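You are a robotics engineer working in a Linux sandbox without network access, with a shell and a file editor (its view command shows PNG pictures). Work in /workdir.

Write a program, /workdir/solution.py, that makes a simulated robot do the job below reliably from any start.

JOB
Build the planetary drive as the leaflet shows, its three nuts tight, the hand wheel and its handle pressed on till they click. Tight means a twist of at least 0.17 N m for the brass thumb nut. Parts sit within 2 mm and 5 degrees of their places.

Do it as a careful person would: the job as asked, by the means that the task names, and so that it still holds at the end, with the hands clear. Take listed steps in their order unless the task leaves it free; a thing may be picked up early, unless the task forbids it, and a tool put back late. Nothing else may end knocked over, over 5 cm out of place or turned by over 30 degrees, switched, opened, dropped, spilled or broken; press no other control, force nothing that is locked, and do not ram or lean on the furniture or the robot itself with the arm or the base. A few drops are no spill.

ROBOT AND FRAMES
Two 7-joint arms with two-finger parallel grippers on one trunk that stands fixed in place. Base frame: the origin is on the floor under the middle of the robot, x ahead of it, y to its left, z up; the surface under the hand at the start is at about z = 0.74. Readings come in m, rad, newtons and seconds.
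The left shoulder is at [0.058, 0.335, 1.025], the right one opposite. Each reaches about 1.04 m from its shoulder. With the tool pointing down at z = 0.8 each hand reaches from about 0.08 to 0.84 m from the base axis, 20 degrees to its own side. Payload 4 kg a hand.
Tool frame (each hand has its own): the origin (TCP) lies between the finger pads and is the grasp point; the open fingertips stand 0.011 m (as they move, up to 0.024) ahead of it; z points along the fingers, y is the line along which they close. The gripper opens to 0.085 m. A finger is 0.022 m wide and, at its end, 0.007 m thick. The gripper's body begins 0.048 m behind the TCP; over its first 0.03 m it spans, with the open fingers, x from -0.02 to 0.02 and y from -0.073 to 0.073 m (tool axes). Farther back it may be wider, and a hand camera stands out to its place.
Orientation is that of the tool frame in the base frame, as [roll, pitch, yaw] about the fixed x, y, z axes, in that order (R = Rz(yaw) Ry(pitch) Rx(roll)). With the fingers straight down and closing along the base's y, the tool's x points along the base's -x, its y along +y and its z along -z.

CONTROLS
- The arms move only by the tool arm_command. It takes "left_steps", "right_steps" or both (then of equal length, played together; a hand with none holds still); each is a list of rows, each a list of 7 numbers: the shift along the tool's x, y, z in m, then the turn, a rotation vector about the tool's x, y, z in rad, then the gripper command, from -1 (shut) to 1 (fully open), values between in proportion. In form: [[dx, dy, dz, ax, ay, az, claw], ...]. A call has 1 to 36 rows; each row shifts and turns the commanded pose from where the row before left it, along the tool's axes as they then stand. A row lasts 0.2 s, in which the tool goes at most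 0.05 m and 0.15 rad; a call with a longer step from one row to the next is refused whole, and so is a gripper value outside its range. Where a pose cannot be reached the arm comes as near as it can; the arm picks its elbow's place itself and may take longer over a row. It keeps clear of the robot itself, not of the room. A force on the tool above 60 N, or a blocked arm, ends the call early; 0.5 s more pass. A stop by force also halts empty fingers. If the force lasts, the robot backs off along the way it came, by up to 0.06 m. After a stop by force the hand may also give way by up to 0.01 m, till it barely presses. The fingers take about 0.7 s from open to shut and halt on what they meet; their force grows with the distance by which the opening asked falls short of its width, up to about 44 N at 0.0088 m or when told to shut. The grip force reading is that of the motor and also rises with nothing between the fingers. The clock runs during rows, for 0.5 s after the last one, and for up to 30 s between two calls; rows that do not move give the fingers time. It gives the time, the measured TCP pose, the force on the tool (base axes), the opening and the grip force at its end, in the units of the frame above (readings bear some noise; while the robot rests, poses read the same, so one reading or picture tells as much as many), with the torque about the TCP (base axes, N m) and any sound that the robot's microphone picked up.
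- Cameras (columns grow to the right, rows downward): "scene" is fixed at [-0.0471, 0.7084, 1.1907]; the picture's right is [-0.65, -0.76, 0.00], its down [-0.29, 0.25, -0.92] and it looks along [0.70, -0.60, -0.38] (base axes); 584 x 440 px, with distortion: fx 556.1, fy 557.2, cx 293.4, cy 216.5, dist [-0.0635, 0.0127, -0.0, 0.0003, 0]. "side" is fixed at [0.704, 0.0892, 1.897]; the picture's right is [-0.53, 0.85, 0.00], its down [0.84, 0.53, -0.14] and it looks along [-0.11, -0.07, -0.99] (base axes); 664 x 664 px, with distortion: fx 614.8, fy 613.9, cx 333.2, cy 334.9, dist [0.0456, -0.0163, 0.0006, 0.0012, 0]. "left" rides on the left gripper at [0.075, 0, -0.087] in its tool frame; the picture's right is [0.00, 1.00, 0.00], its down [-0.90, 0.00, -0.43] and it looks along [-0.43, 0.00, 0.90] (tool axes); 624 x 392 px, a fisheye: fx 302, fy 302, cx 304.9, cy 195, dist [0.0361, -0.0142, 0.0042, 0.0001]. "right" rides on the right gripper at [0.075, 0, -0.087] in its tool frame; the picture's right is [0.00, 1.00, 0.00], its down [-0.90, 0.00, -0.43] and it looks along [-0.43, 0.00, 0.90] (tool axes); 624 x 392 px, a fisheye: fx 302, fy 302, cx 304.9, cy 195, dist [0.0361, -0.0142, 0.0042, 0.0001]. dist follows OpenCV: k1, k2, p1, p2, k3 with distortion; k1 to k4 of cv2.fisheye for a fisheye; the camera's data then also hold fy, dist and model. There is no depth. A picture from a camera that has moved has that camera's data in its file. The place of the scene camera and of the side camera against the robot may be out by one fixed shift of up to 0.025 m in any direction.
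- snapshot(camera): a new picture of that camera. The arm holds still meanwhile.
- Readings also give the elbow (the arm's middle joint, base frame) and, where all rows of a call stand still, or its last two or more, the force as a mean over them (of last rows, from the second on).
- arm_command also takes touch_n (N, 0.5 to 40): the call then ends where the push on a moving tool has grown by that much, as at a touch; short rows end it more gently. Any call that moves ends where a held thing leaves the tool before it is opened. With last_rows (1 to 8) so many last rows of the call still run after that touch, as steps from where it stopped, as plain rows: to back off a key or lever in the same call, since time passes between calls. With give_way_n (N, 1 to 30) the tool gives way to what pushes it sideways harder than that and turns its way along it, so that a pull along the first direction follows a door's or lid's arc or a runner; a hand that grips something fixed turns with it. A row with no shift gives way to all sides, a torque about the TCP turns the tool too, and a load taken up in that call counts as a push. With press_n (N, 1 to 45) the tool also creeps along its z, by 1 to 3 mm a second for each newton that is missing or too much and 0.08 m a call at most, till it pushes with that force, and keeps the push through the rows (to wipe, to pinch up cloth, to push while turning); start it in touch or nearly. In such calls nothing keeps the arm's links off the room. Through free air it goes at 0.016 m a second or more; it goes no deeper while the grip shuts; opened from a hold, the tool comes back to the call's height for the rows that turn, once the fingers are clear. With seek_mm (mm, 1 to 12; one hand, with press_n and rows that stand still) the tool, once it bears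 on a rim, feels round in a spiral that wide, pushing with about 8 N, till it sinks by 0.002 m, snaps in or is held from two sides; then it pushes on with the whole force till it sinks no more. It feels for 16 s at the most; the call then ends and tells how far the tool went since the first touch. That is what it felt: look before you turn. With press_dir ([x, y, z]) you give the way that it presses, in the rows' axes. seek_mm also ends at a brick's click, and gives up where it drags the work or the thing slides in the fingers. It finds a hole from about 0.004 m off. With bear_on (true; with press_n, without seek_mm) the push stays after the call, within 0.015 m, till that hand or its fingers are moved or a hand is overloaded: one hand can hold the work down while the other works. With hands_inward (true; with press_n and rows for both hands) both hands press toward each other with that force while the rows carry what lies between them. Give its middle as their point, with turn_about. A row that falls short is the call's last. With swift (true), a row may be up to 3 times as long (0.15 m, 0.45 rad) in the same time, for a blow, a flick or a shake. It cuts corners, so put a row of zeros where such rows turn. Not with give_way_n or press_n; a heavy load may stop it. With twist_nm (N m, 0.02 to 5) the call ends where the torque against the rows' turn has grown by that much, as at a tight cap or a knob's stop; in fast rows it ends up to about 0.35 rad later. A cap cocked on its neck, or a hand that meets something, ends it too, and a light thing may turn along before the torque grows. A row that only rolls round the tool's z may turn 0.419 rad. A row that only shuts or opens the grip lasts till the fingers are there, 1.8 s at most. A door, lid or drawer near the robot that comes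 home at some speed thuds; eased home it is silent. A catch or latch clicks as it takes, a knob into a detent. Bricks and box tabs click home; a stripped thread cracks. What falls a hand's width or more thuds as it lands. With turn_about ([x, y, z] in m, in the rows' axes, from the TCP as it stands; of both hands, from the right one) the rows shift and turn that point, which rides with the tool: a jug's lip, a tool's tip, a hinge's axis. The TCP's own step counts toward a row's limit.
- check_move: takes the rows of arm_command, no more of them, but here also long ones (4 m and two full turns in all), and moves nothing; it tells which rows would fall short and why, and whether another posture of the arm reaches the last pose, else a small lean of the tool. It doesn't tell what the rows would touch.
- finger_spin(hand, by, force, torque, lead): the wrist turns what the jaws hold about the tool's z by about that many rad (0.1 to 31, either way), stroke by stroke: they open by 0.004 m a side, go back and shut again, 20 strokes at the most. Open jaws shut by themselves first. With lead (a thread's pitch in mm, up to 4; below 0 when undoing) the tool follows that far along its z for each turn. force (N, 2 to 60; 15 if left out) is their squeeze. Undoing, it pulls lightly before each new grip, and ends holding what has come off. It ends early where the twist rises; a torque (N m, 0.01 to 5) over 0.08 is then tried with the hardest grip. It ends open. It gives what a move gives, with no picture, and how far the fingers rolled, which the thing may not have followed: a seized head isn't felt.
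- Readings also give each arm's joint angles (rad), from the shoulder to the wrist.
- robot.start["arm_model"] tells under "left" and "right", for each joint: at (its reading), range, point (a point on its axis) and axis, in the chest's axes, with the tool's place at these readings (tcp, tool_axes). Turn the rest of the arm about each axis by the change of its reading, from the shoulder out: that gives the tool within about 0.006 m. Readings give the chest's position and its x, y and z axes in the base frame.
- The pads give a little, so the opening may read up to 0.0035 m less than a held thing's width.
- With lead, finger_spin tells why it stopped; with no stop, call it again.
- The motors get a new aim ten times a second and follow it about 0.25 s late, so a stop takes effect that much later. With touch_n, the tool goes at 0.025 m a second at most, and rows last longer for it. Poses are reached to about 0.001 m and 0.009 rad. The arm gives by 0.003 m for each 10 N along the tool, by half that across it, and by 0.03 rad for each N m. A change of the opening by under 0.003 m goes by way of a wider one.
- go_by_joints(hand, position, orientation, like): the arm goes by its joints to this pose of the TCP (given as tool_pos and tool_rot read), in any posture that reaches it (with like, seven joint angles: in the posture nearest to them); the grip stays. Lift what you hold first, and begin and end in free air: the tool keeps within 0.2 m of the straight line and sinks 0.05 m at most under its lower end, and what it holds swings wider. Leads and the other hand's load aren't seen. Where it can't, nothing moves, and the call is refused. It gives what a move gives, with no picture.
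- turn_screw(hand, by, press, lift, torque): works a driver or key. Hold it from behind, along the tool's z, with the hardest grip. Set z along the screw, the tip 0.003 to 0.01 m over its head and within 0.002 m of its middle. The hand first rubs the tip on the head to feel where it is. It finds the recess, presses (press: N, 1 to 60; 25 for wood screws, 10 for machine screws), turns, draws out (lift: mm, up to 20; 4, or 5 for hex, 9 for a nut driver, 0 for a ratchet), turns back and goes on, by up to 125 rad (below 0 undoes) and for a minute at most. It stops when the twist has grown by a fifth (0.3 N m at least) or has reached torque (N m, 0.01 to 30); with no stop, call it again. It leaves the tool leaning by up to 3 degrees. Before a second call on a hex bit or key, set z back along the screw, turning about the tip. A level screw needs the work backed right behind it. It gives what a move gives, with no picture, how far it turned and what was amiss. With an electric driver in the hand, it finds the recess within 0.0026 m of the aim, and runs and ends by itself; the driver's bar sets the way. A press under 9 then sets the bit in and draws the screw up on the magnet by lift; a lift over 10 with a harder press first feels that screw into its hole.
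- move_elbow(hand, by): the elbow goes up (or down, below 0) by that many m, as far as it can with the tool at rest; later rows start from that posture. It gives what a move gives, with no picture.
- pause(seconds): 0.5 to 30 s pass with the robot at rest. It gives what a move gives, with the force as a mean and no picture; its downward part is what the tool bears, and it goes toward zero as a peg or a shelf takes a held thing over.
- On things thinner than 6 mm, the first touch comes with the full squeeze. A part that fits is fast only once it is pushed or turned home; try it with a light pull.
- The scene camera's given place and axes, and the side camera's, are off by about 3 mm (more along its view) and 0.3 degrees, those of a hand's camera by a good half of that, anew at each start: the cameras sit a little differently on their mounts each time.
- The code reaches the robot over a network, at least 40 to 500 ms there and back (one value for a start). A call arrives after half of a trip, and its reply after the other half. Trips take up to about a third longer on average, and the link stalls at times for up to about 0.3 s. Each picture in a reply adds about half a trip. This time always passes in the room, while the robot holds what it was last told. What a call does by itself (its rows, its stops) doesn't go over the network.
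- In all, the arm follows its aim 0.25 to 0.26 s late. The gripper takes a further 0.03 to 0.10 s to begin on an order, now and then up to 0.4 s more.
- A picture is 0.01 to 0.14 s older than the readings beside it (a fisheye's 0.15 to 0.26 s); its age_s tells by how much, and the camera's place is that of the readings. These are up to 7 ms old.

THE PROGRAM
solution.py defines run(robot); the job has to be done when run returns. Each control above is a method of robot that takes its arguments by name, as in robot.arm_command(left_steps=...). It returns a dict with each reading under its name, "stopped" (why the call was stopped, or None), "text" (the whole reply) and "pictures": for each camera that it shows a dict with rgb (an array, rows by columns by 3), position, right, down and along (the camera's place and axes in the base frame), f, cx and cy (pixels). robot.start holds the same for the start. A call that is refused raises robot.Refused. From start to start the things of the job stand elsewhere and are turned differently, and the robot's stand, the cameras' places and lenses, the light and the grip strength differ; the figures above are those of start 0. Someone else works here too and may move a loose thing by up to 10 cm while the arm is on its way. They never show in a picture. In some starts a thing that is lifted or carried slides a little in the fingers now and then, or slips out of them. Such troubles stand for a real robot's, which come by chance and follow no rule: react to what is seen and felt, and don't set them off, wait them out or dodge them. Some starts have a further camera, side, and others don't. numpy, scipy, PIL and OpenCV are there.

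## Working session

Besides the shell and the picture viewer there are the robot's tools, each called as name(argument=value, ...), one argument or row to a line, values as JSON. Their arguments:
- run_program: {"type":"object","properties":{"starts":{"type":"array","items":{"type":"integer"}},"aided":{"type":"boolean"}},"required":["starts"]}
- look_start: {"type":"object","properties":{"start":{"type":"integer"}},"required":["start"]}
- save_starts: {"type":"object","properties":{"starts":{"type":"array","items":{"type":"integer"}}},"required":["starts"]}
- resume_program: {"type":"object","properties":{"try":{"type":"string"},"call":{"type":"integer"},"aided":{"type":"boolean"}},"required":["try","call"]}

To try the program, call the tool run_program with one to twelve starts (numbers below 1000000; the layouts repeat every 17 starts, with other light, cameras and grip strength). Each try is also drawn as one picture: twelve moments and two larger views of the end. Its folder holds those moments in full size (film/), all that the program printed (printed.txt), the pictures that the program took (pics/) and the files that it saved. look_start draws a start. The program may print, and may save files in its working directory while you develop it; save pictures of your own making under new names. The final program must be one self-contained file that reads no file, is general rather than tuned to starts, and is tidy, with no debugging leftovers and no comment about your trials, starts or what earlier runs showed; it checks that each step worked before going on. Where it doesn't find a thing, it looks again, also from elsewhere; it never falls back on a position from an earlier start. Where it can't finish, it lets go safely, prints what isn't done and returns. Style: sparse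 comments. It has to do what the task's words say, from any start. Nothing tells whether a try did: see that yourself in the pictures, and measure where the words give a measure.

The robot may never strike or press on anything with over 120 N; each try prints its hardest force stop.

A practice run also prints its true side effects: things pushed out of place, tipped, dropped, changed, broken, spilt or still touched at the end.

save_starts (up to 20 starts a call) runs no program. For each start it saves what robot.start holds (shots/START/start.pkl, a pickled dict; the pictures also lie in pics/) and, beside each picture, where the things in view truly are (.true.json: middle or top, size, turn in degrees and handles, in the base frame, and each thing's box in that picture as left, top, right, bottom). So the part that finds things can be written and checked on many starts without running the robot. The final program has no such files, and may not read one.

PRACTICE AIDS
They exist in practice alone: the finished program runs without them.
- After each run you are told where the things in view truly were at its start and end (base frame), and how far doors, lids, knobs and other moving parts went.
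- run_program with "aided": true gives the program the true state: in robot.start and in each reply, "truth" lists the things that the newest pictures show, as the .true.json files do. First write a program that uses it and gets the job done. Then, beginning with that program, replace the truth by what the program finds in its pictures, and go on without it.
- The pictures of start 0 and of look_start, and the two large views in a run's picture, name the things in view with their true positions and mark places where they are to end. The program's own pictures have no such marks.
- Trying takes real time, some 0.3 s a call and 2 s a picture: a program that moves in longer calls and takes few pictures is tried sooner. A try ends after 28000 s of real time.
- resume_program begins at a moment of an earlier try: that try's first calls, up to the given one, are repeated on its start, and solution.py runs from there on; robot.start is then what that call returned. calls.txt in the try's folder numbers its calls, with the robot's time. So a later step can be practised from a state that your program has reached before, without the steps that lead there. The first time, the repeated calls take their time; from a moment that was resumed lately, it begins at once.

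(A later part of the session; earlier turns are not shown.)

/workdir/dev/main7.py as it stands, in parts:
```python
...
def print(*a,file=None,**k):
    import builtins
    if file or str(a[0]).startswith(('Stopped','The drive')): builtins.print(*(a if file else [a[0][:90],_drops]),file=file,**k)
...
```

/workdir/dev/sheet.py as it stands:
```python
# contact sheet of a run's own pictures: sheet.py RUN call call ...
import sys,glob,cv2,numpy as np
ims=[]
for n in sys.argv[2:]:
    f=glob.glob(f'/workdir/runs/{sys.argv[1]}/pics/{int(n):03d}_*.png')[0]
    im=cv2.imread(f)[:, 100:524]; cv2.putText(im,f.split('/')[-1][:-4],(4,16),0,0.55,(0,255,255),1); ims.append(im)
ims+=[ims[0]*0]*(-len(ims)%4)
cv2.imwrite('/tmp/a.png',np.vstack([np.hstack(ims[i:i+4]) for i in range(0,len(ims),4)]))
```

run_program(
  starts=[309,310,311,312,313,314,315,316,317,318,319,320],
)

```text
start 309: the program ran to its end; ended at 1371 s after 702 calls; force stops 0; side effects: none; picture: runs/052_start309/film.png
truly, at the start (base frame, m): ball bearing middle [0.488, -0.233, 0.744], turned -73.0 degrees; ball bearing middle [0.691, -0.114, 0.744], turned -151.0 degrees; pulley carrier middle [0.469, 0.441, 0.758], turned -80.0 degrees; sun carrier middle [0.454, -0.147, 0.761], turned 131.0 degrees; ring gear middle [0.471, 0.241, 0.752], turned 171.0 degrees; planet gear middle [0.724, 0.037, 0.749], turned -167.0 degrees; planet gear middle [0.491, 0.02, 0.749], turned -65.0 degrees; planet gear middle [0.375, -0.3, 0.749], turned -173.0 degrees; ring gear middle [0.65, 0.177, 0.752], turned -20.0 degrees; planet gear middle [0.649, -0.294, 0.749], turned 13.0 degrees; planet gear middle [0.467, -0.331, 0.749], turned -174.0 degrees; planet gear middle [0.59, -0.374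, 0.749], turned -106.0 degrees; sun gear middle [0.711, -0.188, 0.765], turned -26.0 degrees; bearing bridge middle [0.892, 0.294, 0.746], turned -37.0 degrees; brass thumb nut middle [0.571, -0.319, 0.747], turned 46.0 degrees; brass thumb nut middle [0.706, -0.306, 0.747], turned -36.0 degrees
truly, at the end (base frame, m): ball bearing middle [0.615, -0.01, 0.827], turned -79.0 degrees; ball bearing middle [0.615, -0.01, 0.753], turned -151.0 degrees; pulley carrier middle [0.607, -0.01, 0.769], turned -89.0 degrees; sun carrier middle [0.619, -0.004, 0.791], turned 150.0 degrees; ring gear middle [0.611, -0.017, 0.783], turned 150.0 degrees; planet gear middle [0.585, -0.01, 0.779], turned -138.0 degrees; planet gear middle [0.63, 0.016, 0.779], turned -106.0 degrees; planet gear middle [0.63, -0.036, 0.804], turned -135.0 degrees; ring gear middle [0.61, -0.002, 0.808], turned 30.0 degrees; planet gear middle [0.585, -0.01, 0.804], turned -15.0 degrees; planet gear middle [0.63, -0.036, 0.779], turned -75.0 degrees; planet gear middle [0.63, 0.016, 0.804], turned -134.0 degrees; sun gear middle [0.615, -0.01, 0.82], turned -61.0 degrees; bearing bridge middle [0.631, -0.01, 0.827], turned -90.0 degrees; brass thumb nut middle [0.677, -0.01, 0.835], turned 27.0 degrees; brass thumb nut middle [0.584, 0.044, 0.835], turned -23.0 degrees
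planet: the planet does not mesh
ring: the ring is not where it was
The drive is built.

start 310: the program ran to its end; ended at 1216 s after 604 calls; force stops 0; side effects: none; picture: runs/052_start310/film.png
truly, at the start (base frame, m): ball bearing middle [0.362, -0.08, 0.744], turned -177.0 degrees; ball bearing middle [0.411, -0.202, 0.744], turned 69.0 degrees; pulley carrier middle [0.47, 0.373, 0.758], turned 141.0 degrees; sun carrier middle [0.682, -0.037, 0.761], turned 88.0 degrees; ring gear middle [0.463, 0.222, 0.752], turned -42.0 degrees; planet gear middle [0.588, -0.078, 0.749], turned -110.0 degrees; planet gear middle [0.733, 0.14, 0.749], turned -113.0 degrees; planet gear middle [0.606, -0.233, 0.749], turned -71.0 degrees; ring gear middle [0.669, 0.295, 0.752], turned -95.0 degrees; planet gear middle [0.428, 0.06, 0.749], turned 149.0 degrees; planet gear middle [0.6, -0.015, 0.749], turned -72.0 degrees; planet gear middle [0.759, -0.131, 0.749], turned -164.0 degrees; sun gear middle [0.587, -0.171, 0.765], turned 177.0 degrees; bearing bridge middle [0.689, 0.461, 0.746], turned -170.0 degrees; brass thumb nut middle [0.673, -0.149, 0.747], turned -166.0 degrees; brass thumb nut middle [0.474, -0.357, 0.747], turned 169.0 degrees
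truly, at the end (base frame, m): ball bearing middle [0.616, 0.091, 0.827], turned -178.0 degrees; ball bearing middle [0.615, 0.09, 0.753], turned 69.0 degrees; pulley carrier middle [0.619, 0.097, 0.769], turned 148.0 degrees; sun carrier middle [0.619, 0.097, 0.791], turned 150.0 degrees; ring gear middle [0.624, 0.09, 0.808], turned -90.0 degrees; planet gear middle [0.63, 0.064, 0.779], turned -135.0 degrees; planet gear middle [0.631, 0.116, 0.779], turned 135.0 degrees; planet gear middle [0.585, 0.09, 0.804], turned -74.0 degrees; ring gear middle [0.624, 0.09, 0.783], turned -90.0 degrees; planet gear middle [0.585, 0.091, 0.779], turned 136.0 degrees; planet gear middle [0.63, 0.117, 0.804], turned -45.0 degrees; planet gear middle [0.63, 0.064, 0.804], turned -165.0 degrees; sun gear middle [0.615, 0.091, 0.82], turned -148.0 degrees; bearing bridge middle [0.608, 0.077, 0.827], turned 150.0 degrees; brass thumb nut middle [0.584, 0.144, 0.835], turned 176.0 degrees; brass thumb nut middle [0.584, 0.037, 0.835], turned -167.0 degrees
wheel: the right hand was stopped: stopped in row 9 (right hand): the held thing left the tool; the commanded pose is now the measured one
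The drive is built.

start 311: the program ran to its end; ended at 1050 s after 589 calls; force stops 0; side effects: none; picture: runs/052_start311/film.png
truly, at the start (base frame, m): ball bearing middle [0.568, -0.121, 0.744], turned -93.0 degrees; ball bearing middle [0.412, -0.041, 0.744], turned -52.0 degrees; pulley carrier middle [0.407, 0.164, 0.758], turned 31.0 degrees; sun carrier middle [0.423, -0.257, 0.761], turned -152.0 degrees; ring gear middle [0.757, 0.362, 0.752], turned -1.0 degrees; planet gear middle [0.557, 0.158, 0.749], turned 178.0 degrees; planet gear middle [0.499, 0.069, 0.749], turned 104.0 degrees; planet gear middle [0.594, -0.397, 0.749], turned 25.0 degrees; ring gear middle [0.727, 0.163, 0.752], turned 83.0 degrees; planet gear middle [0.736, -0.045, 0.749], turned -28.0 degrees; planet gear middle [0.476, -0.096, 0.749], turned 134.0 degrees; planet gear middle [0.738, -0.165, 0.749], turned -59.0 degrees; sun gear middle [0.59, -0.313, 0.765], turned 14.0 degrees; bearing bridge middle [0.574, 0.34, 0.746], turned 33.0 degrees; brass thumb nut middle [0.792, -0.096, 0.747], turned 75.0 degrees; brass thumb nut middle [0.718, -0.307, 0.747], turned 78.0 degrees
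truly, at the end (base frame, m): ball bearing middle [0.615, -0.01, 0.753], turned -92.0 degrees; ball bearing middle [0.616, -0.01, 0.827], turned -47.0 degrees; pulley carrier middle [0.619, -0.017, 0.769], turned 29.0 degrees; sun carrier middle [0.608, -0.01, 0.791], turned -91.0 degrees; ring gear middle [0.611, -0.003, 0.808], turned 30.0 degrees; planet gear middle [0.63, -0.036, 0.779], turned 136.0 degrees; planet gear middle [0.63, 0.016, 0.779], turned 79.0 degrees; planet gear middle [0.631, 0.016, 0.804], turned 15.0 degrees; ring gear middle [0.61, -0.003, 0.783], turned 30.0 degrees; planet gear middle [0.63, -0.036, 0.804], turned -75.0 degrees; planet gear middle [0.585, -0.01, 0.779], turned -162.0 degrees; planet gear middle [0.585, -0.01, 0.804], turned -15.0 degrees; sun gear middle [0.615, -0.01, 0.82], turned 90.0 degrees; bearing bridge middle [0.608, 0.003, 0.827], turned 30.0 degrees; brass thumb nut middle [0.584, -0.063, 0.835], turned 48.0 degrees; brass thumb nut middle [0.677, -0.01, 0.835], turned 78.0 degrees
planet: the planet does not mesh
The drive is built.

start 312: the program ran to its end; ended at 1165 s after 603 calls; force stops 0; side effects: none; picture: runs/052_start312/film.png
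truly, at the start (base frame, m): ball bearing middle [0.429, -0.006, 0.744], turned -155.0 degrees; ball bearing middle [0.944, -0.108, 0.744], turned 54.0 degrees; pulley carrier middle [0.432, 0.336, 0.758], turned 92.0 degrees; sun carrier middle [0.707, -0.299, 0.761], turned 160.0 degrees; ring gear middle [0.384, 0.134, 0.752], turned -74.0 degrees; planet gear middle [0.663, -0.035, 0.749], turned -77.0 degrees; planet gear middle [0.585, -0.231, 0.749], turned 159.0 degrees; planet gear middle [0.615, -0.338, 0.749], turned -117.0 degrees; ring gear middle [0.659, 0.286, 0.752], turned 82.0 degrees; planet gear middle [0.55, -0.105, 0.749], turned 135.0 degrees; planet gear middle [0.713, -0.145, 0.749], turned 104.0 degrees; planet gear middle [0.712, -0.2, 0.749], turned -89.0 degrees; sun gear middle [0.742, -0.057, 0.765], turned -51.0 degrees; bearing bridge middle [0.773, 0.505, 0.746], turned -50.0 degrees; brass thumb nut middle [0.38, -0.084, 0.747], turned 89.0 degrees; brass thumb nut middle [0.785, 0.009, 0.747], turned 134.0 degrees
truly, at the end (base frame, m): ball bearing middle [0.615, 0.141, 0.753], turned -137.0 degrees; ball bearing middle [0.615, 0.14, 0.827], turned 30.0 degrees; pulley carrier middle [0.619, 0.135, 0.769], turned 31.0 degrees; sun carrier middle [0.619, 0.147, 0.791], turned 149.0 degrees; ring gear middle [0.624, 0.14, 0.783], turned -90.0 degrees; planet gear middle [0.585, 0.141, 0.779], turned -133.0 degrees; planet gear middle [0.631, 0.166, 0.804], turned -164.0 degrees; planet gear middle [0.63, 0.115, 0.804], turned -71.0 degrees; ring gear middle [0.611, 0.147, 0.808], turned 30.0 degrees; planet gear middle [0.63, 0.167, 0.779], turned 105.0 degrees; planet gear middle [0.585, 0.141, 0.804], turned 79.0 degrees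; planet gear middle [0.63, 0.115, 0.779], turned -75.0 degrees; sun gear middle [0.615, 0.14, 0.82], turned -65.0 degrees; bearing bridge middle [0.631, 0.14, 0.827], turned -90.0 degrees; brass thumb nut middle [0.677, 0.14, 0.835], turned 70.0 degrees; brass thumb nut middle [0.584, 0.087, 0.835], turned 112.0 degrees
ring: the ring is not where it was
The drive is built.

start 313: the program ran to its end; ended at 1228 s after 668 calls; force stops 0; side effects: none; picture: runs/052_start313/film.png
truly, at the start (base frame, m): ball bearing middle [0.586, -0.053, 0.744], turned 90.0 degrees; ball bearing middle [0.931, -0.174, 0.744], turned 14.0 degrees; pulley carrier middle [0.614, 0.471, 0.758], turned -165.0 degrees; sun carrier middle [0.482, 0.052, 0.761], turned 18.0 degrees; ring gear middle [0.529, 0.228, 0.752], turned 128.0 degrees; planet gear middle [0.725, 0.121, 0.749], turned 170.0 degrees; planet gear middle [0.673, -0.066, 0.749], turned 172.0 degrees; planet gear middle [0.601, -0.181, 0.749], turned -67.0 degrees; ring gear middle [0.701, 0.292, 0.752], turned -91.0 degrees; planet gear middle [0.532, -0.153, 0.749], turned 7.0 degrees; planet gear middle [0.853, -0.344, 0.749], turned 31.0 degrees; planet gear middle [0.673, -0.004, 0.749], turned 15.0 degrees; sun gear middle [0.549, -0.314, 0.765], turned 66.0 degrees; bearing bridge middle [0.797, 0.449, 0.746], turned 159.0 degrees; brass thumb nut middle [0.72, 0.069, 0.747], turned -115.0 degrees; brass thumb nut middle [0.74, 0.02, 0.747], turned -170.0 degrees
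truly, at the end (base frame, m): ball bearing middle [0.615, 0.09, 0.753], turned 91.0 degrees; ball bearing middle [0.615, 0.09, 0.827], turned -12.0 degrees; pulley carrier middle [0.619, 0.097, 0.769], turned 151.0 degrees; sun carrier middle [0.619, 0.084, 0.791], turned 31.0 degrees; ring gear middle [0.611, 0.083, 0.808], turned 151.0 degrees; planet gear middle [0.63, 0.065, 0.779], turned 164.0 degrees; planet gear middle [0.63, 0.117, 0.804], turned -135.0 degrees; planet gear middle [0.585, 0.09, 0.804], turned -103.0 degrees; ring gear middle [0.623, 0.09, 0.783], turned -90.0 degrees; planet gear middle [0.585, 0.09, 0.779], turned -45.0 degrees; planet gear middle [0.63, 0.064, 0.804], turned 77.0 degrees; planet gear middle [0.629, 0.116, 0.779], turned -106.0 degrees; sun gear middle [0.615, 0.09, 0.82], turned 59.0 degrees; bearing bridge middle [0.607, 0.077, 0.827], turned 150.0 degrees; brass thumb nut middle [0.677, 0.09, 0.835], turned -132.0 degrees; brass thumb nut middle [0.584, 0.144, 0.835], turned 168.0 degrees
handle: the handle is not where it was
The drive is built.

start 314: the program ran to its end; ended at 1342 s after 703 calls; force stops 0; side effects: none; picture: runs/052_start314/film.png
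truly, at the start (base frame, m): ball bearing middle [0.584, -0.332, 0.744], turned 16.0 degrees; ball bearing middle [0.574, -0.069, 0.744], turned -28.0 degrees; pulley carrier middle [0.61, 0.496, 0.758], turned 173.0 degrees; sun carrier middle [0.795, 0.051, 0.761], turned 167.0 degrees; ring gear middle [0.586, 0.323, 0.752], turned 22.0 degrees; planet gear middle [0.764, -0.144, 0.749], turned 136.0 degrees; planet gear middle [0.46, -0.035, 0.749], turned -169.0 degrees; planet gear middle [0.915, -0.234, 0.749], turned 58.0 degrees; ring gear middle [0.771, 0.356, 0.752], turned 73.0 degrees; planet gear middle [0.425, -0.183, 0.749], turned 59.0 degrees; planet gear middle [0.848, 0.235, 0.749], turned -159.0 degrees; planet gear middle [0.771, -0.041, 0.749], turned 120.0 degrees; sun gear middle [0.659, -0.284, 0.765], turned 158.0 degrees; bearing bridge middle [0.84, 0.52, 0.746], turned -172.0 degrees; brass thumb nut middle [0.453, -0.118, 0.747], turned -3.0 degrees; brass thumb nut middle [0.564, 0.07, 0.747], turned 153.0 degrees
truly, at the end (base frame, m): ball bearing middle [0.666, 0.141, 0.827], turned 122.0 degrees; ball bearing middle [0.665, 0.14, 0.753], turned -45.0 degrees; pulley carrier middle [0.668, 0.147, 0.769], turned 150.0 degrees; sun carrier middle [0.669, 0.147, 0.791], turned 150.0 degrees; ring gear middle [0.661, 0.147, 0.783], turned 30.0 degrees; planet gear middle [0.68, 0.167, 0.804], turned 164.0 degrees; planet gear middle [0.68, 0.167, 0.779], turned 104.0 degrees; planet gear middle [0.68, 0.115, 0.804], turned 72.0 degrees; ring gear middle [0.661, 0.147, 0.808], turned 30.0 degrees; planet gear middle [0.635, 0.14, 0.779], turned 46.0 degrees; planet gear middle [0.68, 0.115, 0.779], turned -108.0 degrees;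 planet gear middle [0.635, 0.14, 0.804], turned -133.0 degrees; sun gear middle [0.665, 0.141, 0.82], turned 151.0 degrees; bearing bridge middle [0.658, 0.127, 0.827], turned 150.0 degrees; brass thumb nut middle [0.727, 0.14, 0.835], turned -24.0 degrees; brass thumb nut middle [0.634, 0.194, 0.835], turned 131.0 degrees
ring: the left hand was stopped: stopped in row 8 (left hand): the held thing left the tool; the commanded pose is now the measured one
planet: the right hand was stopped: stopped in row 12 (right hand): the held thing left the tool; the commanded pose is now the measured one
bearing: the bearing is not between the fingers
bearing: the right hand was stopped: stopped in row 2 (right hand): the held thing left the tool; the commanded pose is now the measured one
bearing: the bearing is not between the fingers
bearing: the right hand was stopped: stopped in row 2 (right hand): the held thing left the tool; the commanded pose is now the measured one
The drive is built.

start 315: the program ran to its end; ended at 1392 s after 709 calls; force stops 0; side effects: none; picture: runs/052_start315/film.png
truly, at the start (base frame, m): ball bearing middle [0.769, -0.14, 0.744], turned -74.0 degrees; ball bearing middle [0.604, -0.252, 0.744], turned -77.0 degrees; pulley carrier middle [0.502, 0.489, 0.758], turned -51.0 degrees; sun carrier middle [0.638, -0.061, 0.761], turned -41.0 degrees; ring gear middle [0.419, 0.229, 0.752], turned 32.0 degrees; planet gear middle [0.478, 0.08, 0.749], turned -120.0 degrees; planet gear middle [0.673, -0.382, 0.749], turned -69.0 degrees; planet gear middle [0.573, -0.157, 0.749], turned -18.0 degrees; ring gear middle [0.691, 0.295, 0.752], turned 105.0 degrees; planet gear middle [0.751, -0.079, 0.749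], turned 53.0 degrees; planet gear middle [0.76, -0.015, 0.749], turned 103.0 degrees; planet gear middle [0.721, -0.203, 0.749], turned -152.0 degrees; sun gear middle [0.516, -0.014, 0.765], turned -86.0 degrees; bearing bridge middle [0.755, 0.493, 0.746], turned -68.0 degrees; brass thumb nut middle [0.663, -0.167, 0.747], turned 4.0 degrees; brass thumb nut middle [0.422, 0.065, 0.747], turned -10.0 degrees
truly, at the end (base frame, m): ball bearing middle [0.616, 0.09, 0.827], turned -73.0 degrees; ball bearing middle [0.615, 0.09, 0.753], turned -76.0 degrees; pulley carrier middle [0.607, 0.09, 0.769], turned -91.0 degrees; sun carrier middle [0.608, 0.09, 0.791], turned -91.0 degrees; ring gear middle [0.611, 0.098, 0.783], turned 30.0 degrees; planet gear middle [0.63, 0.116, 0.779], turned -136.0 degrees; planet gear middle [0.63, 0.065, 0.779], turned 13.0 degrees; planet gear middle [0.585, 0.091, 0.779], turned -18.0 degrees; ring gear middle [0.611, 0.083, 0.808], turned 150.0 degrees; planet gear middle [0.585, 0.091, 0.804], turned -14.0 degrees; planet gear middle [0.63, 0.064, 0.804], turned 136.0 degrees; planet gear middle [0.631, 0.116, 0.804], turned -102.0 degrees; sun gear middle [0.616, 0.09, 0.82], turned -95.0 degrees; bearing bridge middle [0.631, 0.09, 0.827], turned -90.0 degrees; brass thumb nut middle [0.584, 0.144, 0.835], turned 37.0 degrees; brass thumb nut middle [0.677, 0.09, 0.835], turned -30.0 degrees
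pulley carrier: the pulley carrier is not where it was
planet: the planet does not mesh
nut: the left hand was stopped: stopped in row 9 (left hand): the held thing left the tool; the commanded pose is now the measured one
The drive is built.

start 316: the program ran to its end; ended at 1451 s after 758 calls; force stops 0; side effects: none; picture: runs/052_start316/film.png
truly, at the start (base frame, m): ball bearing middle [0.522, -0.008, 0.744], turned 99.0 degrees; ball bearing middle [0.576, -0.297, 0.744], turned 95.0 degrees; pulley carrier middle [0.552, 0.234, 0.758], turned 75.0 degrees; sun carrier middle [0.654, -0.096, 0.761], turned 1.0 degrees; ring gear middle [0.463, 0.407, 0.752], turned -93.0 degrees; planet gear middle [0.467, -0.048, 0.749], turned -79.0 degrees; planet gear middle [0.763, -0.03, 0.749], turned 37.0 degrees; planet gear middle [0.971, -0.217, 0.749], turned -173.0 degrees; ring gear middle [0.73, 0.248, 0.752], turned 153.0 degrees; planet gear middle [0.458, 0.013, 0.749], turned -170.0 degrees; planet gear middle [0.465, 0.146, 0.749], turned 20.0 degrees; planet gear middle [0.534, -0.133, 0.749], turned 62.0 degrees; sun gear middle [0.606, -0.222, 0.765], turned 38.0 degrees; bearing bridge middle [0.722, 0.466, 0.746], turned -3.0 degrees; brass thumb nut middle [0.737, -0.343, 0.747], turned -1.0 degrees; brass thumb nut middle [0.663, -0.181, 0.747], turned 144.0 degrees
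truly, at the end (base frame, m): ball bearing middle [0.615, 0.09, 0.827], turned 105.0 degrees; ball bearing middle [0.615, 0.09, 0.753], turned 45.0 degrees; pulley carrier middle [0.619, 0.083, 0.769], turned 30.0 degrees; sun carrier middle [0.619, 0.084, 0.791], turned 30.0 degrees; ring gear middle [0.623, 0.09, 0.783], turned -90.0 degrees; planet gear middle [0.63, 0.116, 0.804], turned -15.0 degrees; planet gear middle [0.585, 0.09, 0.804], turned -17.0 degrees; planet gear middle [0.63, 0.064, 0.804], turned 164.0 degrees; ring gear middle [0.61, 0.083, 0.808], turned 150.0 degrees; planet gear middle [0.63, 0.116, 0.779], turned -163.0 degrees; planet gear middle [0.63, 0.064, 0.779], turned -13.0 degrees; planet gear middle [0.586, 0.09, 0.779], turned 78.0 degrees; sun gear middle [0.615, 0.09, 0.82], turned 62.0 degrees; bearing bridge middle [0.607, 0.103, 0.827], turned 30.0 degrees; brass thumb nut middle [0.584, 0.037, 0.835], turned 26.0 degrees; brass thumb nut middle [0.677, 0.09, 0.835], turned 129.0 degrees
bearing: the right hand was stopped: stopped in row 15 (right hand): the held thing left the tool; the commanded pose is now the measured one
bearing: the right hand was stopped: stopped in row 18 (right hand): the held thing left the tool; the commanded pose is now the measured one
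The drive is built.

start 317: the program ran to its end; ended at 1121 s after 570 calls; force stops 0; side effects: none; picture: runs/052_start317/film.png
truly, at the start (base frame, m): ball bearing middle [0.616, -0.226, 0.744], turned 104.0 degrees; ball bearing middle [0.567, 0.016, 0.744], turned -140.0 degrees; pulley carrier middle [0.422, 0.417, 0.758], turned 163.0 degrees; sun carrier middle [0.77, -0.294, 0.761], turned -103.0 degrees; ring gear middle [0.397, 0.12, 0.752], turned 20.0 degrees; planet gear middle [0.545, -0.163, 0.749], turned 176.0 degrees; planet gear middle [0.605, -0.372, 0.749], turned -54.0 degrees; planet gear middle [0.53, -0.256, 0.749], turned 164.0 degrees; ring gear middle [0.678, 0.29, 0.752], turned 161.0 degrees; planet gear middle [0.74, 0.078, 0.749], turned 60.0 degrees; planet gear middle [0.457, -0.22, 0.749], turned -76.0 degrees; planet gear middle [0.425, -0.016, 0.749], turned -86.0 degrees; sun gear middle [0.722, -0.17, 0.765], turned -115.0 degrees; bearing bridge middle [0.583, 0.488, 0.746], turned 175.0 degrees; brass thumb nut middle [0.521, -0.036, 0.747], turned 175.0 degrees; brass thumb nut middle [0.787, -0.208, 0.747], turned 45.0 degrees
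truly, at the end (base frame, m): ball bearing middle [0.615, 0.09, 0.753], turned 104.0 degrees; ball bearing middle [0.615, 0.09, 0.827], turned -136.0 degrees; pulley carrier middle [0.619, 0.097, 0.769], turned 150.0 degrees; sun carrier middle [0.608, 0.09, 0.791], turned -89.0 degrees; ring gear middle [0.611, 0.098, 0.783], turned 30.0 degrees; planet gear middle [0.63, 0.065, 0.779], turned -137.0 degrees; planet gear middle [0.585, 0.09, 0.804], turned 131.0 degrees; planet gear middle [0.63, 0.065, 0.804], turned 131.0 degrees; ring gear middle [0.61, 0.083, 0.808], turned 150.0 degrees; planet gear middle [0.629, 0.117, 0.804], turned 73.0 degrees; planet gear middle [0.585, 0.091, 0.779], turned -76.0 degrees; planet gear middle [0.63, 0.117, 0.779], turned -106.0 degrees; sun gear middle [0.615, 0.09, 0.82], turned -116.0 degrees; bearing bridge middle [0.607, 0.077, 0.827], turned 150.0 degrees; brass thumb nut middle [0.677, 0.09, 0.835], turned 168.0 degrees; brass thumb nut middle [0.584, 0.036, 0.835], turned 22.0 degrees
planet: the left hand was stopped: stopped in row 3 (left hand): the held thing left the tool; the commanded pose is now the measured one
bearing: the bearing is not where it was
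The drive is built.

start 318: the program ran to its end; ended at 1023 s after 603 calls; force stops 0; side effects: none; picture: runs/052_start318/film.png
truly, at the start (base frame, m): ball bearing middle [0.794, -0.361, 0.744], turned -141.0 degrees; ball bearing middle [0.615, -0.208, 0.744], turned 67.0 degrees; pulley carrier middle [0.387, 0.431, 0.758], turned 154.0 degrees; sun carrier middle [0.623, -0.074, 0.761], turned 93.0 degrees; ring gear middle [0.535, 0.225, 0.752], turned 86.0 degrees; planet gear middle [0.781, -0.113, 0.749], turned 128.0 degrees; planet gear middle [0.391, -0.117, 0.749], turned 3.0 degrees; planet gear middle [0.463, 0.02, 0.749], turned -157.0 degrees; ring gear middle [0.724, 0.232, 0.752], turned 55.0 degrees; planet gear middle [0.756, 0.062, 0.749], turned -24.0 degrees; planet gear middle [0.463, 0.105, 0.749], turned -93.0 degrees; planet gear middle [0.77, -0.26, 0.749], turned -176.0 degrees; sun gear middle [0.538, -0.131, 0.765], turned -142.0 degrees; bearing bridge middle [0.617, 0.431, 0.746], turned -2.0 degrees; brass thumb nut middle [0.559, -0.22, 0.747], turned -19.0 degrees; brass thumb nut middle [0.529, -0.023, 0.747], turned -122.0 degrees
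truly, at the end (base frame, m): ball bearing middle [0.616, 0.04, 0.827], turned -146.0 degrees; ball bearing middle [0.615, 0.04, 0.753], turned 50.0 degrees; pulley carrier middle [0.619, 0.047, 0.769], turned 150.0 degrees; sun carrier middle [0.619, 0.047, 0.791], turned 151.0 degrees; ring gear middle [0.611, 0.048, 0.808], turned 30.0 degrees; planet gear middle [0.585, 0.041, 0.804], turned 77.0 degrees; planet gear middle [0.585, 0.04, 0.779], turned -14.0 degrees; planet gear middle [0.63, 0.015, 0.779], turned 161.0 degrees; ring gear middle [0.611, 0.047, 0.783], turned 30.0 degrees; planet gear middle [0.63, 0.015, 0.804], turned 17.0 degrees; planet gear middle [0.63, 0.066, 0.779], turned -107.0 degrees; planet gear middle [0.63, 0.067, 0.804], turned -132.0 degrees; sun gear middle [0.615, 0.04, 0.82], turned -154.0 degrees; bearing bridge middle [0.608, 0.054, 0.827], turned 30.0 degrees; brass thumb nut middle [0.584, -0.013, 0.835], turned -41.0 degrees; brass thumb nut middle [0.584, 0.094, 0.835], turned -142.0 degrees
The drive is built.

start 319: the program ran to its end; ended at 1138 s after 655 calls; force stops 0; side effects: none; picture: runs/052_start319/film.png
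truly, at the start (base frame, m): ball bearing middle [0.495, -0.151, 0.744], turned -14.0 degrees; ball bearing middle [0.628, -0.134, 0.744], turned -114.0 degrees; pulley carrier middle [0.541, 0.385, 0.758], turned 97.0 degrees; sun carrier middle [0.731, -0.205, 0.761], turned 117.0 degrees; ring gear middle [0.549, 0.245, 0.752], turned -34.0 degrees; planet gear middle [0.496, -0.024, 0.749], turned -80.0 degrees; planet gear middle [0.71, -0.105, 0.749], turned -99.0 degrees; planet gear middle [0.719, -0.461, 0.749], turned -7.0 degrees; ring gear middle [0.723, 0.192, 0.752], turned -96.0 degrees; planet gear middle [0.679, 0.081, 0.749], turned -55.0 degrees; planet gear middle [0.611, -0.246, 0.749], turned -85.0 degrees; planet gear middle [0.578, -0.454, 0.749], turned -16.0 degrees; sun gear middle [0.72, -0.292, 0.765], turned -6.0 degrees; bearing bridge middle [0.851, 0.398, 0.746], turned 75.0 degrees; brass thumb nut middle [0.591, -0.181, 0.747], turned 85.0 degrees; brass thumb nut middle [0.722, -0.042, 0.747], turned -33.0 degrees
truly, at the end (base frame, m): ball bearing middle [0.616, -0.01, 0.827], turned -15.0 degrees; ball bearing middle [0.615, -0.01, 0.753], turned -113.0 degrees; pulley carrier middle [0.619, -0.016, 0.769], turned 32.0 degrees; sun carrier middle [0.619, -0.003, 0.791], turned 151.0 degrees; ring gear middle [0.624, -0.01, 0.808], turned -90.0 degrees; planet gear middle [0.63, 0.016, 0.779], turned -105.0 degrees; planet gear middle [0.631, -0.036, 0.779], turned -17.0 degrees; planet gear middle [0.585, -0.01, 0.804], turned -44.0 degrees; ring gear middle [0.624, -0.01, 0.783], turned -90.0 degrees; planet gear middle [0.585, -0.01, 0.779], turned -76.0 degrees; planet gear middle [0.631, 0.016, 0.804], turned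 -74.0 degrees; planet gear middle [0.631, -0.036, 0.804], turned 16.0 degrees; sun gear middle [0.615, -0.01, 0.82], turned -32.0 degrees; bearing bridge middle [0.607, 0.004, 0.827], turned 30.0 degrees; brass thumb nut middle [0.584, 0.044, 0.835], turned -126.0 degrees; brass thumb nut middle [0.677, -0.01, 0.835], turned -67.0 degrees
nut: the left hand was stopped: stopped in row 2 (left hand): the held thing left the tool; the commanded pose is now the measured one
The drive is built.

start 320: the program ran to its end; ended at 1215 s after 725 calls; force stops 0; side effects: none; picture: runs/052_start320/film.png
truly, at the start (base frame, m): ball bearing middle [0.458, -0.113, 0.744], turned -45.0 degrees; ball bearing middle [0.671, -0.114, 0.744], turned -48.0 degrees; pulley carrier middle [0.543, 0.412, 0.758], turned 90.0 degrees; sun carrier middle [0.49, 0.059, 0.761], turned -21.0 degrees; ring gear middle [0.56, 0.199, 0.752], turned -8.0 degrees; planet gear middle [0.758, -0.251, 0.749], turned 132.0 degrees; planet gear middle [0.399, -0.156, 0.749], turned -157.0 degrees; planet gear middle [0.601, -0.366, 0.749], turned -132.0 degrees; ring gear middle [0.759, 0.199, 0.752], turned 19.0 degrees; planet gear middle [0.743, -0.184, 0.749], turned -17.0 degrees; planet gear middle [0.805, -0.005, 0.749], turned 65.0 degrees; planet gear middle [0.957, -0.285, 0.749], turned -134.0 degrees; sun gear middle [0.659, -0.445, 0.765], turned 10.0 degrees; bearing bridge middle [0.808, 0.375, 0.746], turned 0.0 degrees; brass thumb nut middle [0.847, -0.231, 0.747], turned -166.0 degrees; brass thumb nut middle [0.742, 0.065, 0.747], turned 12.0 degrees
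truly, at the end (base frame, m): ball bearing middle [0.665, -0.01, 0.753], turned -45.0 degrees; ball bearing middle [0.665, -0.009, 0.827], turned -53.0 degrees; pulley carrier middle [0.669, -0.016, 0.769], turned 30.0 degrees; sun carrier middle [0.669, -0.015, 0.791], turned 30.0 degrees; ring gear middle [0.66, -0.002, 0.808], turned 30.0 degrees; planet gear middle [0.68, 0.017, 0.804], turned 75.0 degrees; planet gear middle [0.68, 0.017, 0.779], turned 167.0 degrees; planet gear middle [0.635, -0.009, 0.779], turned -131.0 degrees; ring gear middle [0.66, -0.002, 0.783], turned 30.0 degrees; planet gear middle [0.68, -0.035, 0.779], turned 76.0 degrees; planet gear middle [0.635, -0.009, 0.804], turned -17.0 degrees; planet gear middle [0.68, -0.035, 0.804], turned -167.0 degrees; sun gear middle [0.665, -0.009, 0.82], turned 64.0 degrees; bearing bridge middle [0.657, 0.004, 0.827], turned 30.0 degrees; brass thumb nut middle [0.634, -0.063, 0.835], turned 171.0 degrees; brass thumb nut middle [0.634, 0.044, 0.835], turned -7.0 degrees
planet: the planet is not where it was
The drive is built.
```

```bash
cd /workdir; python dev/endcheck2.py 052 2>&1 | tail -14; cp /tmp/a.png /tmp/end052.png; ls runs/052_start314/pics/*.png | xargs -n1 basename | sort -n | tr '\n' ' '
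```

```text
052_start309 (0.55) wheel [ 0.  -0.5 -0.8] yaw -1.0 (0.44) handle [-0.3 -0.7 -0.2] (0.50) nuts z [ 0.1 -0.4  0. ]
052_start310 (0.55) wheel [ 0.1  0.9 -1.1] yaw 1.3 (0.45) handle [ 0.6  0.8 -0.6] (0.41) nuts z [-0.2 -0.7 -0.2]
052_start311 (0.57) wheel [ 0.5  0.2 -0.1] yaw 0.6 (0.52) handle [0.7 0.1 0.5] (0.54) nuts z [0.3 0.3 0.5]
052_start312 (0.58) wheel [ 0.6  0.4 -0.7] yaw -0.7 (0.50) handle [ 0.4  0.3 -0.2] (0.55) nuts z [ 0.1 -0.2  0. ]
052_start313 (0.62) wheel [-0.7 -0.1 -0.3] yaw 0.0 (0.53) handle [-0.6 -0.2  0.3] (0.54) nuts z [0.6 0.5 0.7]
052_start314 (0.63) wheel [ 0.6  0.6 -0.2] yaw 0.4 (0.57) handle [0.7 0.4 0.1] (0.62) nuts z [0.5 0.5 0.5]
052_start315 (0.62) wheel [ 0.5 -0.  -0.6] yaw -0.8 (0.46) handle [ 0.4 -0.1  0. ] (0.49) nuts z [0.1 0.2 0.1]
052_start316 (0.59) wheel [ 0.2  0.1 -0.4] yaw -0.0 (0.51) handle [ 0.2 -0.1  0.1] (0.56) nuts z [0.5 0.3 0.6]
052_start317 (0.57) wheel [ 0.5  0.4 -1.1] yaw -1.8 (0.51) handle [-0.   0.1 -0.6] (0.50) nuts z [-0.7 -0.6 -0.4]
052_start318 (0.54) wheel [0.7 0.1 0. ] yaw -2.0 (0.40) handle [ 0.  -0.1  0.7] (0.46) nuts z [0.9 0.6 1.2]
052_start319 (0.52) wheel [-0.  -0.5 -0.6] yaw 0.8 (0.39) handle [ 0.2 -0.6 -0.1] (0.42) nuts z [ 0.2 -0.2  0.1]
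052_start320 (0.54) wheel [-0.3  0.8 -0.7] yaw 2.8 (0.47) handle [ 0.6  0.7 -0.2] (0.51) nuts z [0.2 0.  0. ]
000_left.png 000_right.png 000_scene.png 000_side.png 001_left.png 002_right.png 006_left.png 008_left.png 011_left.png 013_left.png 015_left.png 019_left.png 022_left.png 024_left.png 027_left.png 031_right.png 033_right.png 035_right.png 038_right.png 040_right.png 043_right.png 045_right.png 048_right.png 052_left.png 061_left.png 070_left.png 072_left.png 082_left.png 093_left.png 095_left.png 107_left.png 109_left.png 112_left.png 114_left.png 117_left.png 119_left.png 121_left.png 124_left.png 126_left.png 136_left.png 148_left.png 150_left.png 159_left.png 166_left.png 168_left.png 176_left.png 188_left.png 190_left.png 198_left.png 204_left.png 207_left.png 214_left.png 224_left.png 226_left.png 234_left.png 241_left.png 247_right.png 257_right.png 259_right.png 262_right.png 264_right.png 266_right.png 268_right.png 270_right.png 273_right.png 276_left.png 285_left.png 291_left.png 294_right.png 303_right.png 311_right.png 314_right.png 331_left.png 339_left.png 345_left.png 348_right.png 356_right.png 363_right.png 374_left.png 377_left.png 392_left.png 399_left.png 406_left.png 411_right.png 419_right.png 421_right.png 423_right.png 425_right.png 427_right.png 436_right.png 438_right.png 440_right.png 442_right.png 445_right.png 453_right.png 461_right.png 471_left.png 480_left.png 494_left.png 549_left.png 551_left.png 561_left.png 575_left.png 626_left.png 629_right.png 636_right.png 649_right.png 704_left.png 708_right.png 715_right.png 721_right.png 724_left.png 726_left.png 728_left.png 730_left.png 732_left.png 742_left.png 753_left.png 755_left.png 757_left.png 759_left.png 761_left.png 
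```

View /tmp/end052.png

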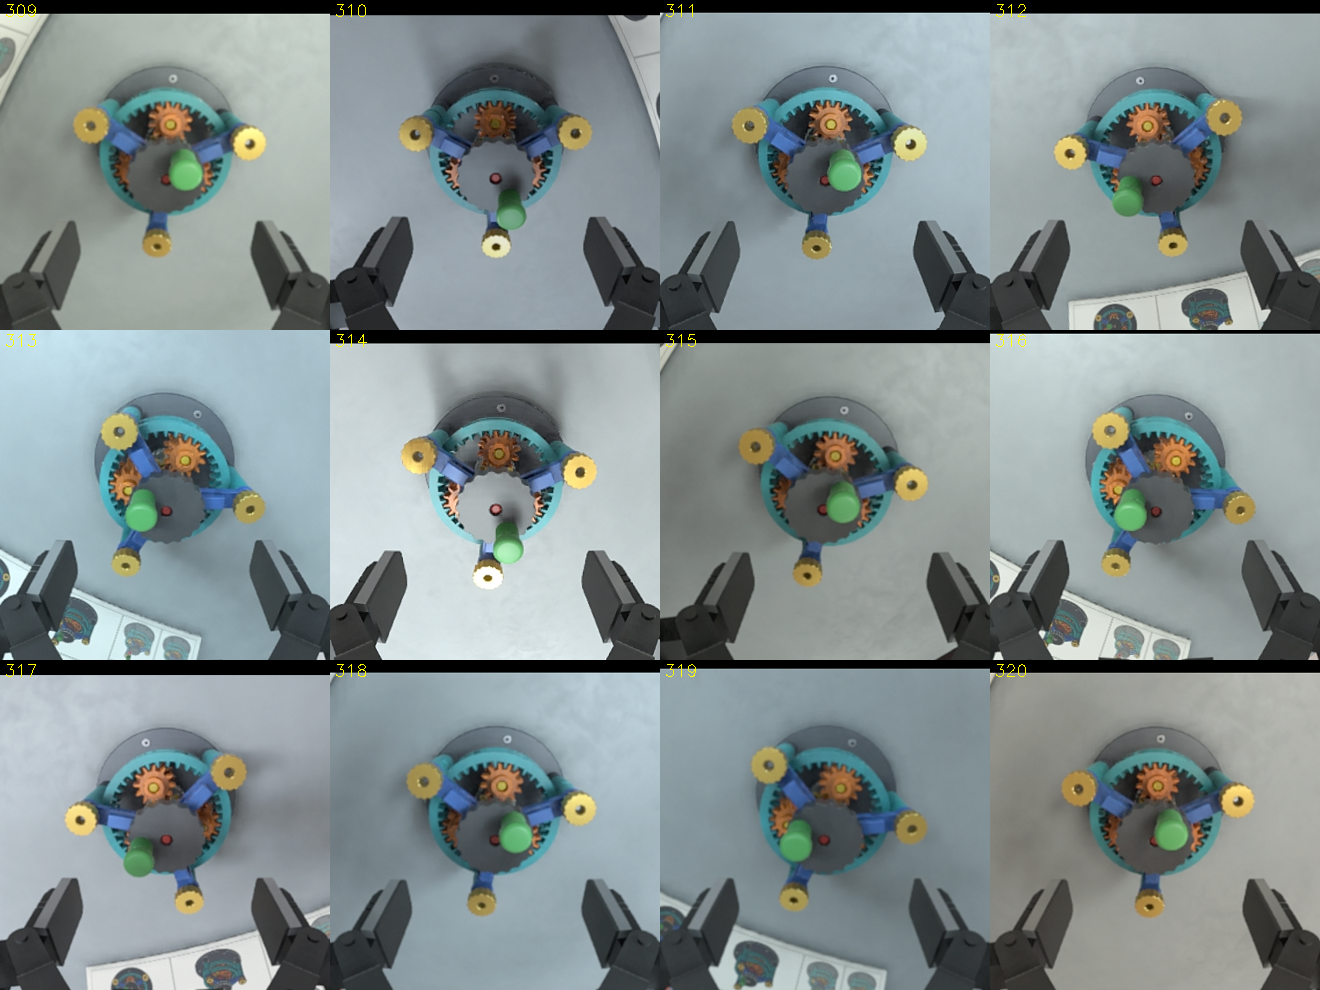

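```bash
cd /workdir; python dev/sheet.py 052_start314 411 419 423 427 436 440 445 453; awk '$1>=372 && $1<=425' runs/052_start314/calls.txt | tr '\n' ';'; ls runs/052_start314; sed -n 1,211p src/f_arm.py | grep -n -A16 -E "def grip|def has_lost"
```

```text
372 628.0 s arm_command;373 629.8 s arm_command;374 630.0 s snapshot;375 633.5 s arm_command;376 633.7 s snapshot;377 637.2 s arm_command;378 637.5 s snapshot;379 640.9 s arm_command;380 641.4 s snapshot;381 645.0 s arm_command;382 645.2 s snapshot;383 646.9 s arm_command;384 647.9 s arm_command;385 649.0 s arm_command;386 650.4 s arm_command;387 651.5 s arm_command;388 652.6 s arm_command;389 656.1 s arm_command;390 656.3 s snapshot;391 659.8 s arm_command;392 660.0 s snapshot;393 663.5 s arm_command;394 663.7 s snapshot;395 667.2 s arm_command;396 667.4 s snapshot;397 669.5 s arm_command;398 670.8 s arm_command;399 671.1 s snapshot;400 672.4 s arm_command;401 673.3 s arm_command;402 674.3 s arm_command;403 675.5 s arm_command;404 676.7 s arm_command;405 677.9 s arm_command;406 683.7 s arm_command;407 683.9 s snapshot;408 685.0 s arm_command;409 686.0 s arm_command;410 687.4 s arm_command;411 688.7 s arm_command;412 689.9 s arm_command;413 691.8 s arm_command;414 692.0 s snapshot;415 697.4 s arm_command;416 701.3 s arm_command;417 702.3 s arm_command;418 703.2 s arm_command;419 704.9 s arm_command;420 705.9 s arm_command;421 707.0 s arm_command;422 710.2 s arm_command;423 711.5 s arm_command;424 711.7 s snapshot;425 713.7 s arm_command;calls.txt
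film
film.png
pics
printed.txt
solution.py
187:    def has_lost(self):
188-        return self.held is not None and (self.opening < self.held.width - 5 or self.stopped_by('left the tool'))
189-
190-    def heard(self, *sounds):
191-        return any(line.startswith('heard') and s in line for line in self.reply['text'].splitlines() for s in sounds)
192-
193:    def grip(self, opening):
194-        self.asked = opening
195-        self.send([self.row()])
196-
197-    def settle(self, T, tolerance, tries=5, points=((0, 0, 24),), height=2.5):
198-        """Corrects the aim till the points (tool frame) are at their places at T."""
199-        for _ in range(tries):
200-            miss = np.linalg.norm((apply(T, points) - apply(self.tool, points)) * [1, 1, tolerance / height], axis=1).max()
201-            if not tolerance <= miss <= 8:
202-                return
203-            self.move(T @ inverse(self.tool) @ self.aim)
204-
205-    def view(self, reply):
206-        return View(reply['pictures'][self.side], self.tool, self.mount, self.opening)
207-
208-    def look(self):
209-        return self.view(self.robot.snapshot(camera=self.side))
```

View /tmp/a.png

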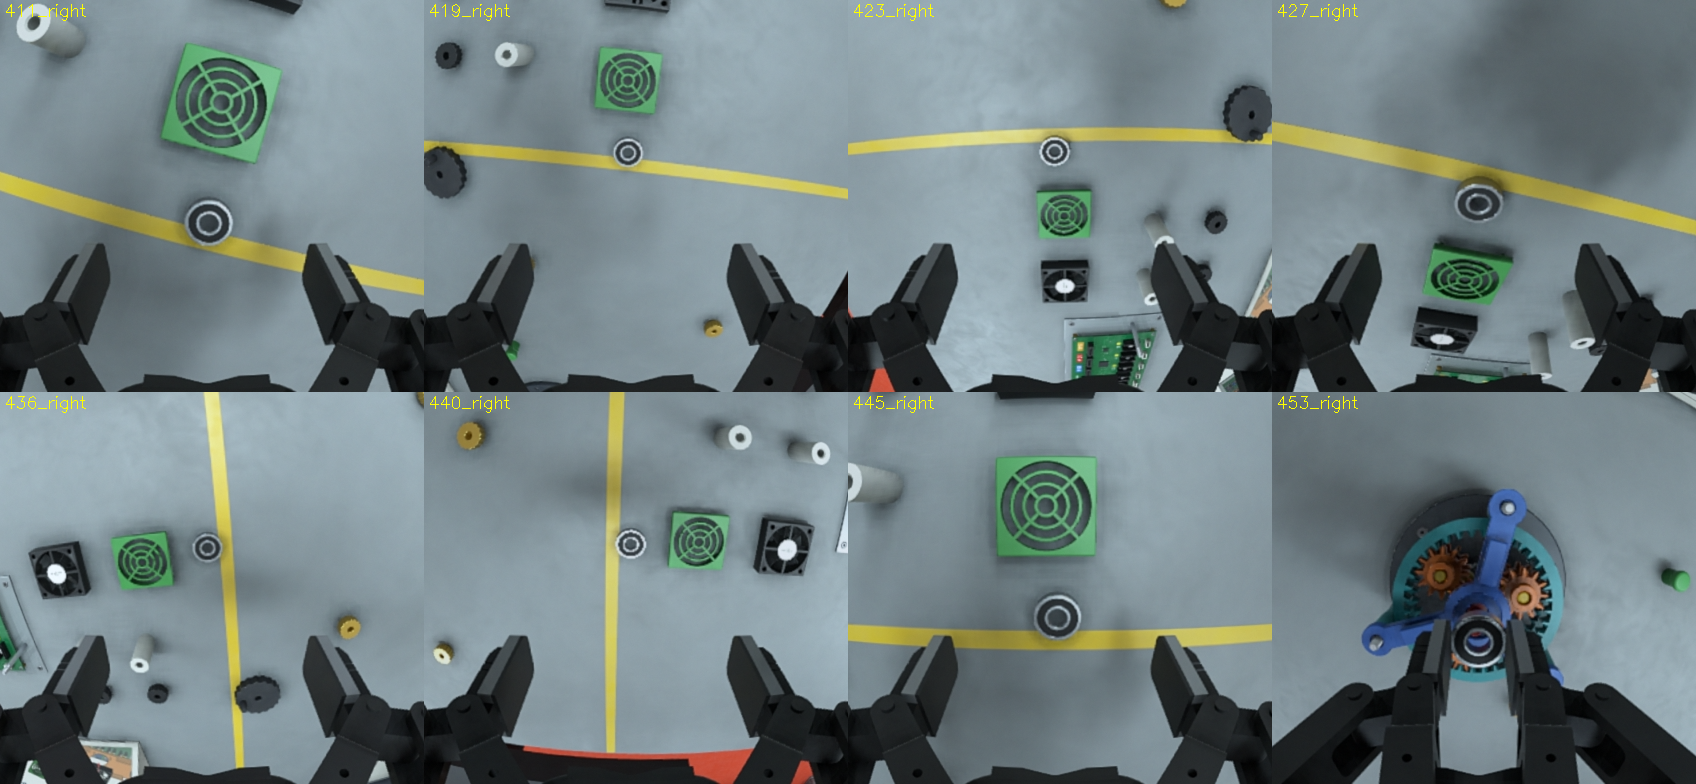

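```bash
cd /workdir; cat > solution.py <<'E'
import numpy as np
def show(tag, r):
    print(tag, 'pos', np.round(np.array(r['right_tool_pos'])*1000,1), 'rot', np.round(r['right_tool_rot'],3), 'F', r['right_force'], 'w', r['right_grip_width'], 'G', r['right_grip_force'], 'stopped', r.get('stopped'))
    print('   ', [l for l in r['text'].splitlines() if l.startswith('heard')], r['right_joint angles'])
def run(robot):
    show('start', robot.start)
    r = robot.snapshot(camera='right')
    print([t for t in r.get('truth', []) if 'bearing' in str(t)][:2])
    r = robot.arm_command(right_steps=[[0,0,0,0,0,0,-1]])
    show('shut', r)
    r = robot.snapshot(camera='right')
    print([t for t in r.get('truth', []) if 'bearing' in str(t)][:2])
E
grep -n "def fingertip" -A5 src/*.py; grep -n "def send" -A28 src/f_arm.py
```

```text
src/a_core.py:77:def fingertip(opening):
src/a_core.py-78-    """How far the fingertips stand ahead of the TCP."""
src/a_core.py-79-    return float(np.interp(opening, [0, 9, 20, 30, 40, 60, 85], [23.8, 24.2, 24.2, 23.6, 22.5, 18.8, 11.0]))
src/a_core.py-80-
src/a_core.py-81-
src/a_core.py-82-def finger_boxes(opening):
131:    def send(self, rows, **options):
132-        """Plays the rows and keeps track of the commanded pose. False where the call was stopped."""
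133-        for first in range(0, len(rows), 36):
134-            batch = rows[first:first + 36]
135-            self.read(self.robot.arm_command(**{self.side + '_steps': batch}, **options))
136-            for r in batch:
137-                self.aim = self.aim @ frame(1000 * np.array(r[:3]), rot(r[3:6]))
138-            stopped = self.reply['stopped'] or 'out of reach' in self.reply['text']
139-            if stopped or 'press_n' in options:
140-                self.aim = self.tool
141-            if stopped:
142-                return False
143-        return True
144-
145-    def move(self, *path, speed=240.0, opening=None, rest=0, **options):
146-        if opening is not None:
147-            self.asked = opening
148-        return self.send(self.rows(path, speed) + [self.row()] * rest, **options)
149-
150-    def turn(self, grasp, angle, lead=0.0, **options):
151-        """Turns clockwise about the axis of a part that is in this grasp, sinking by `lead` for each turn."""
152-        rolls = np.allclose(grasp[:2, 2:], 0)
153-        count = int(np.ceil(abs(angle) / (0.41 if rolls else 0.145)))
154-        step = upright(0, 0, -lead * angle / (2 * np.pi * count), -angle / count)
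155-        return self.send([self.row(inverse(grasp) @ step @ grasp)] * count, **options)
156-
157-    def trim(self):
158-        """Touches leave the commanded pose off the aim that is kept here; in free air the reading shows by how much."""
159-        if np.linalg.norm((self.tool - self.aim)[:3, 3]) > 3:
```

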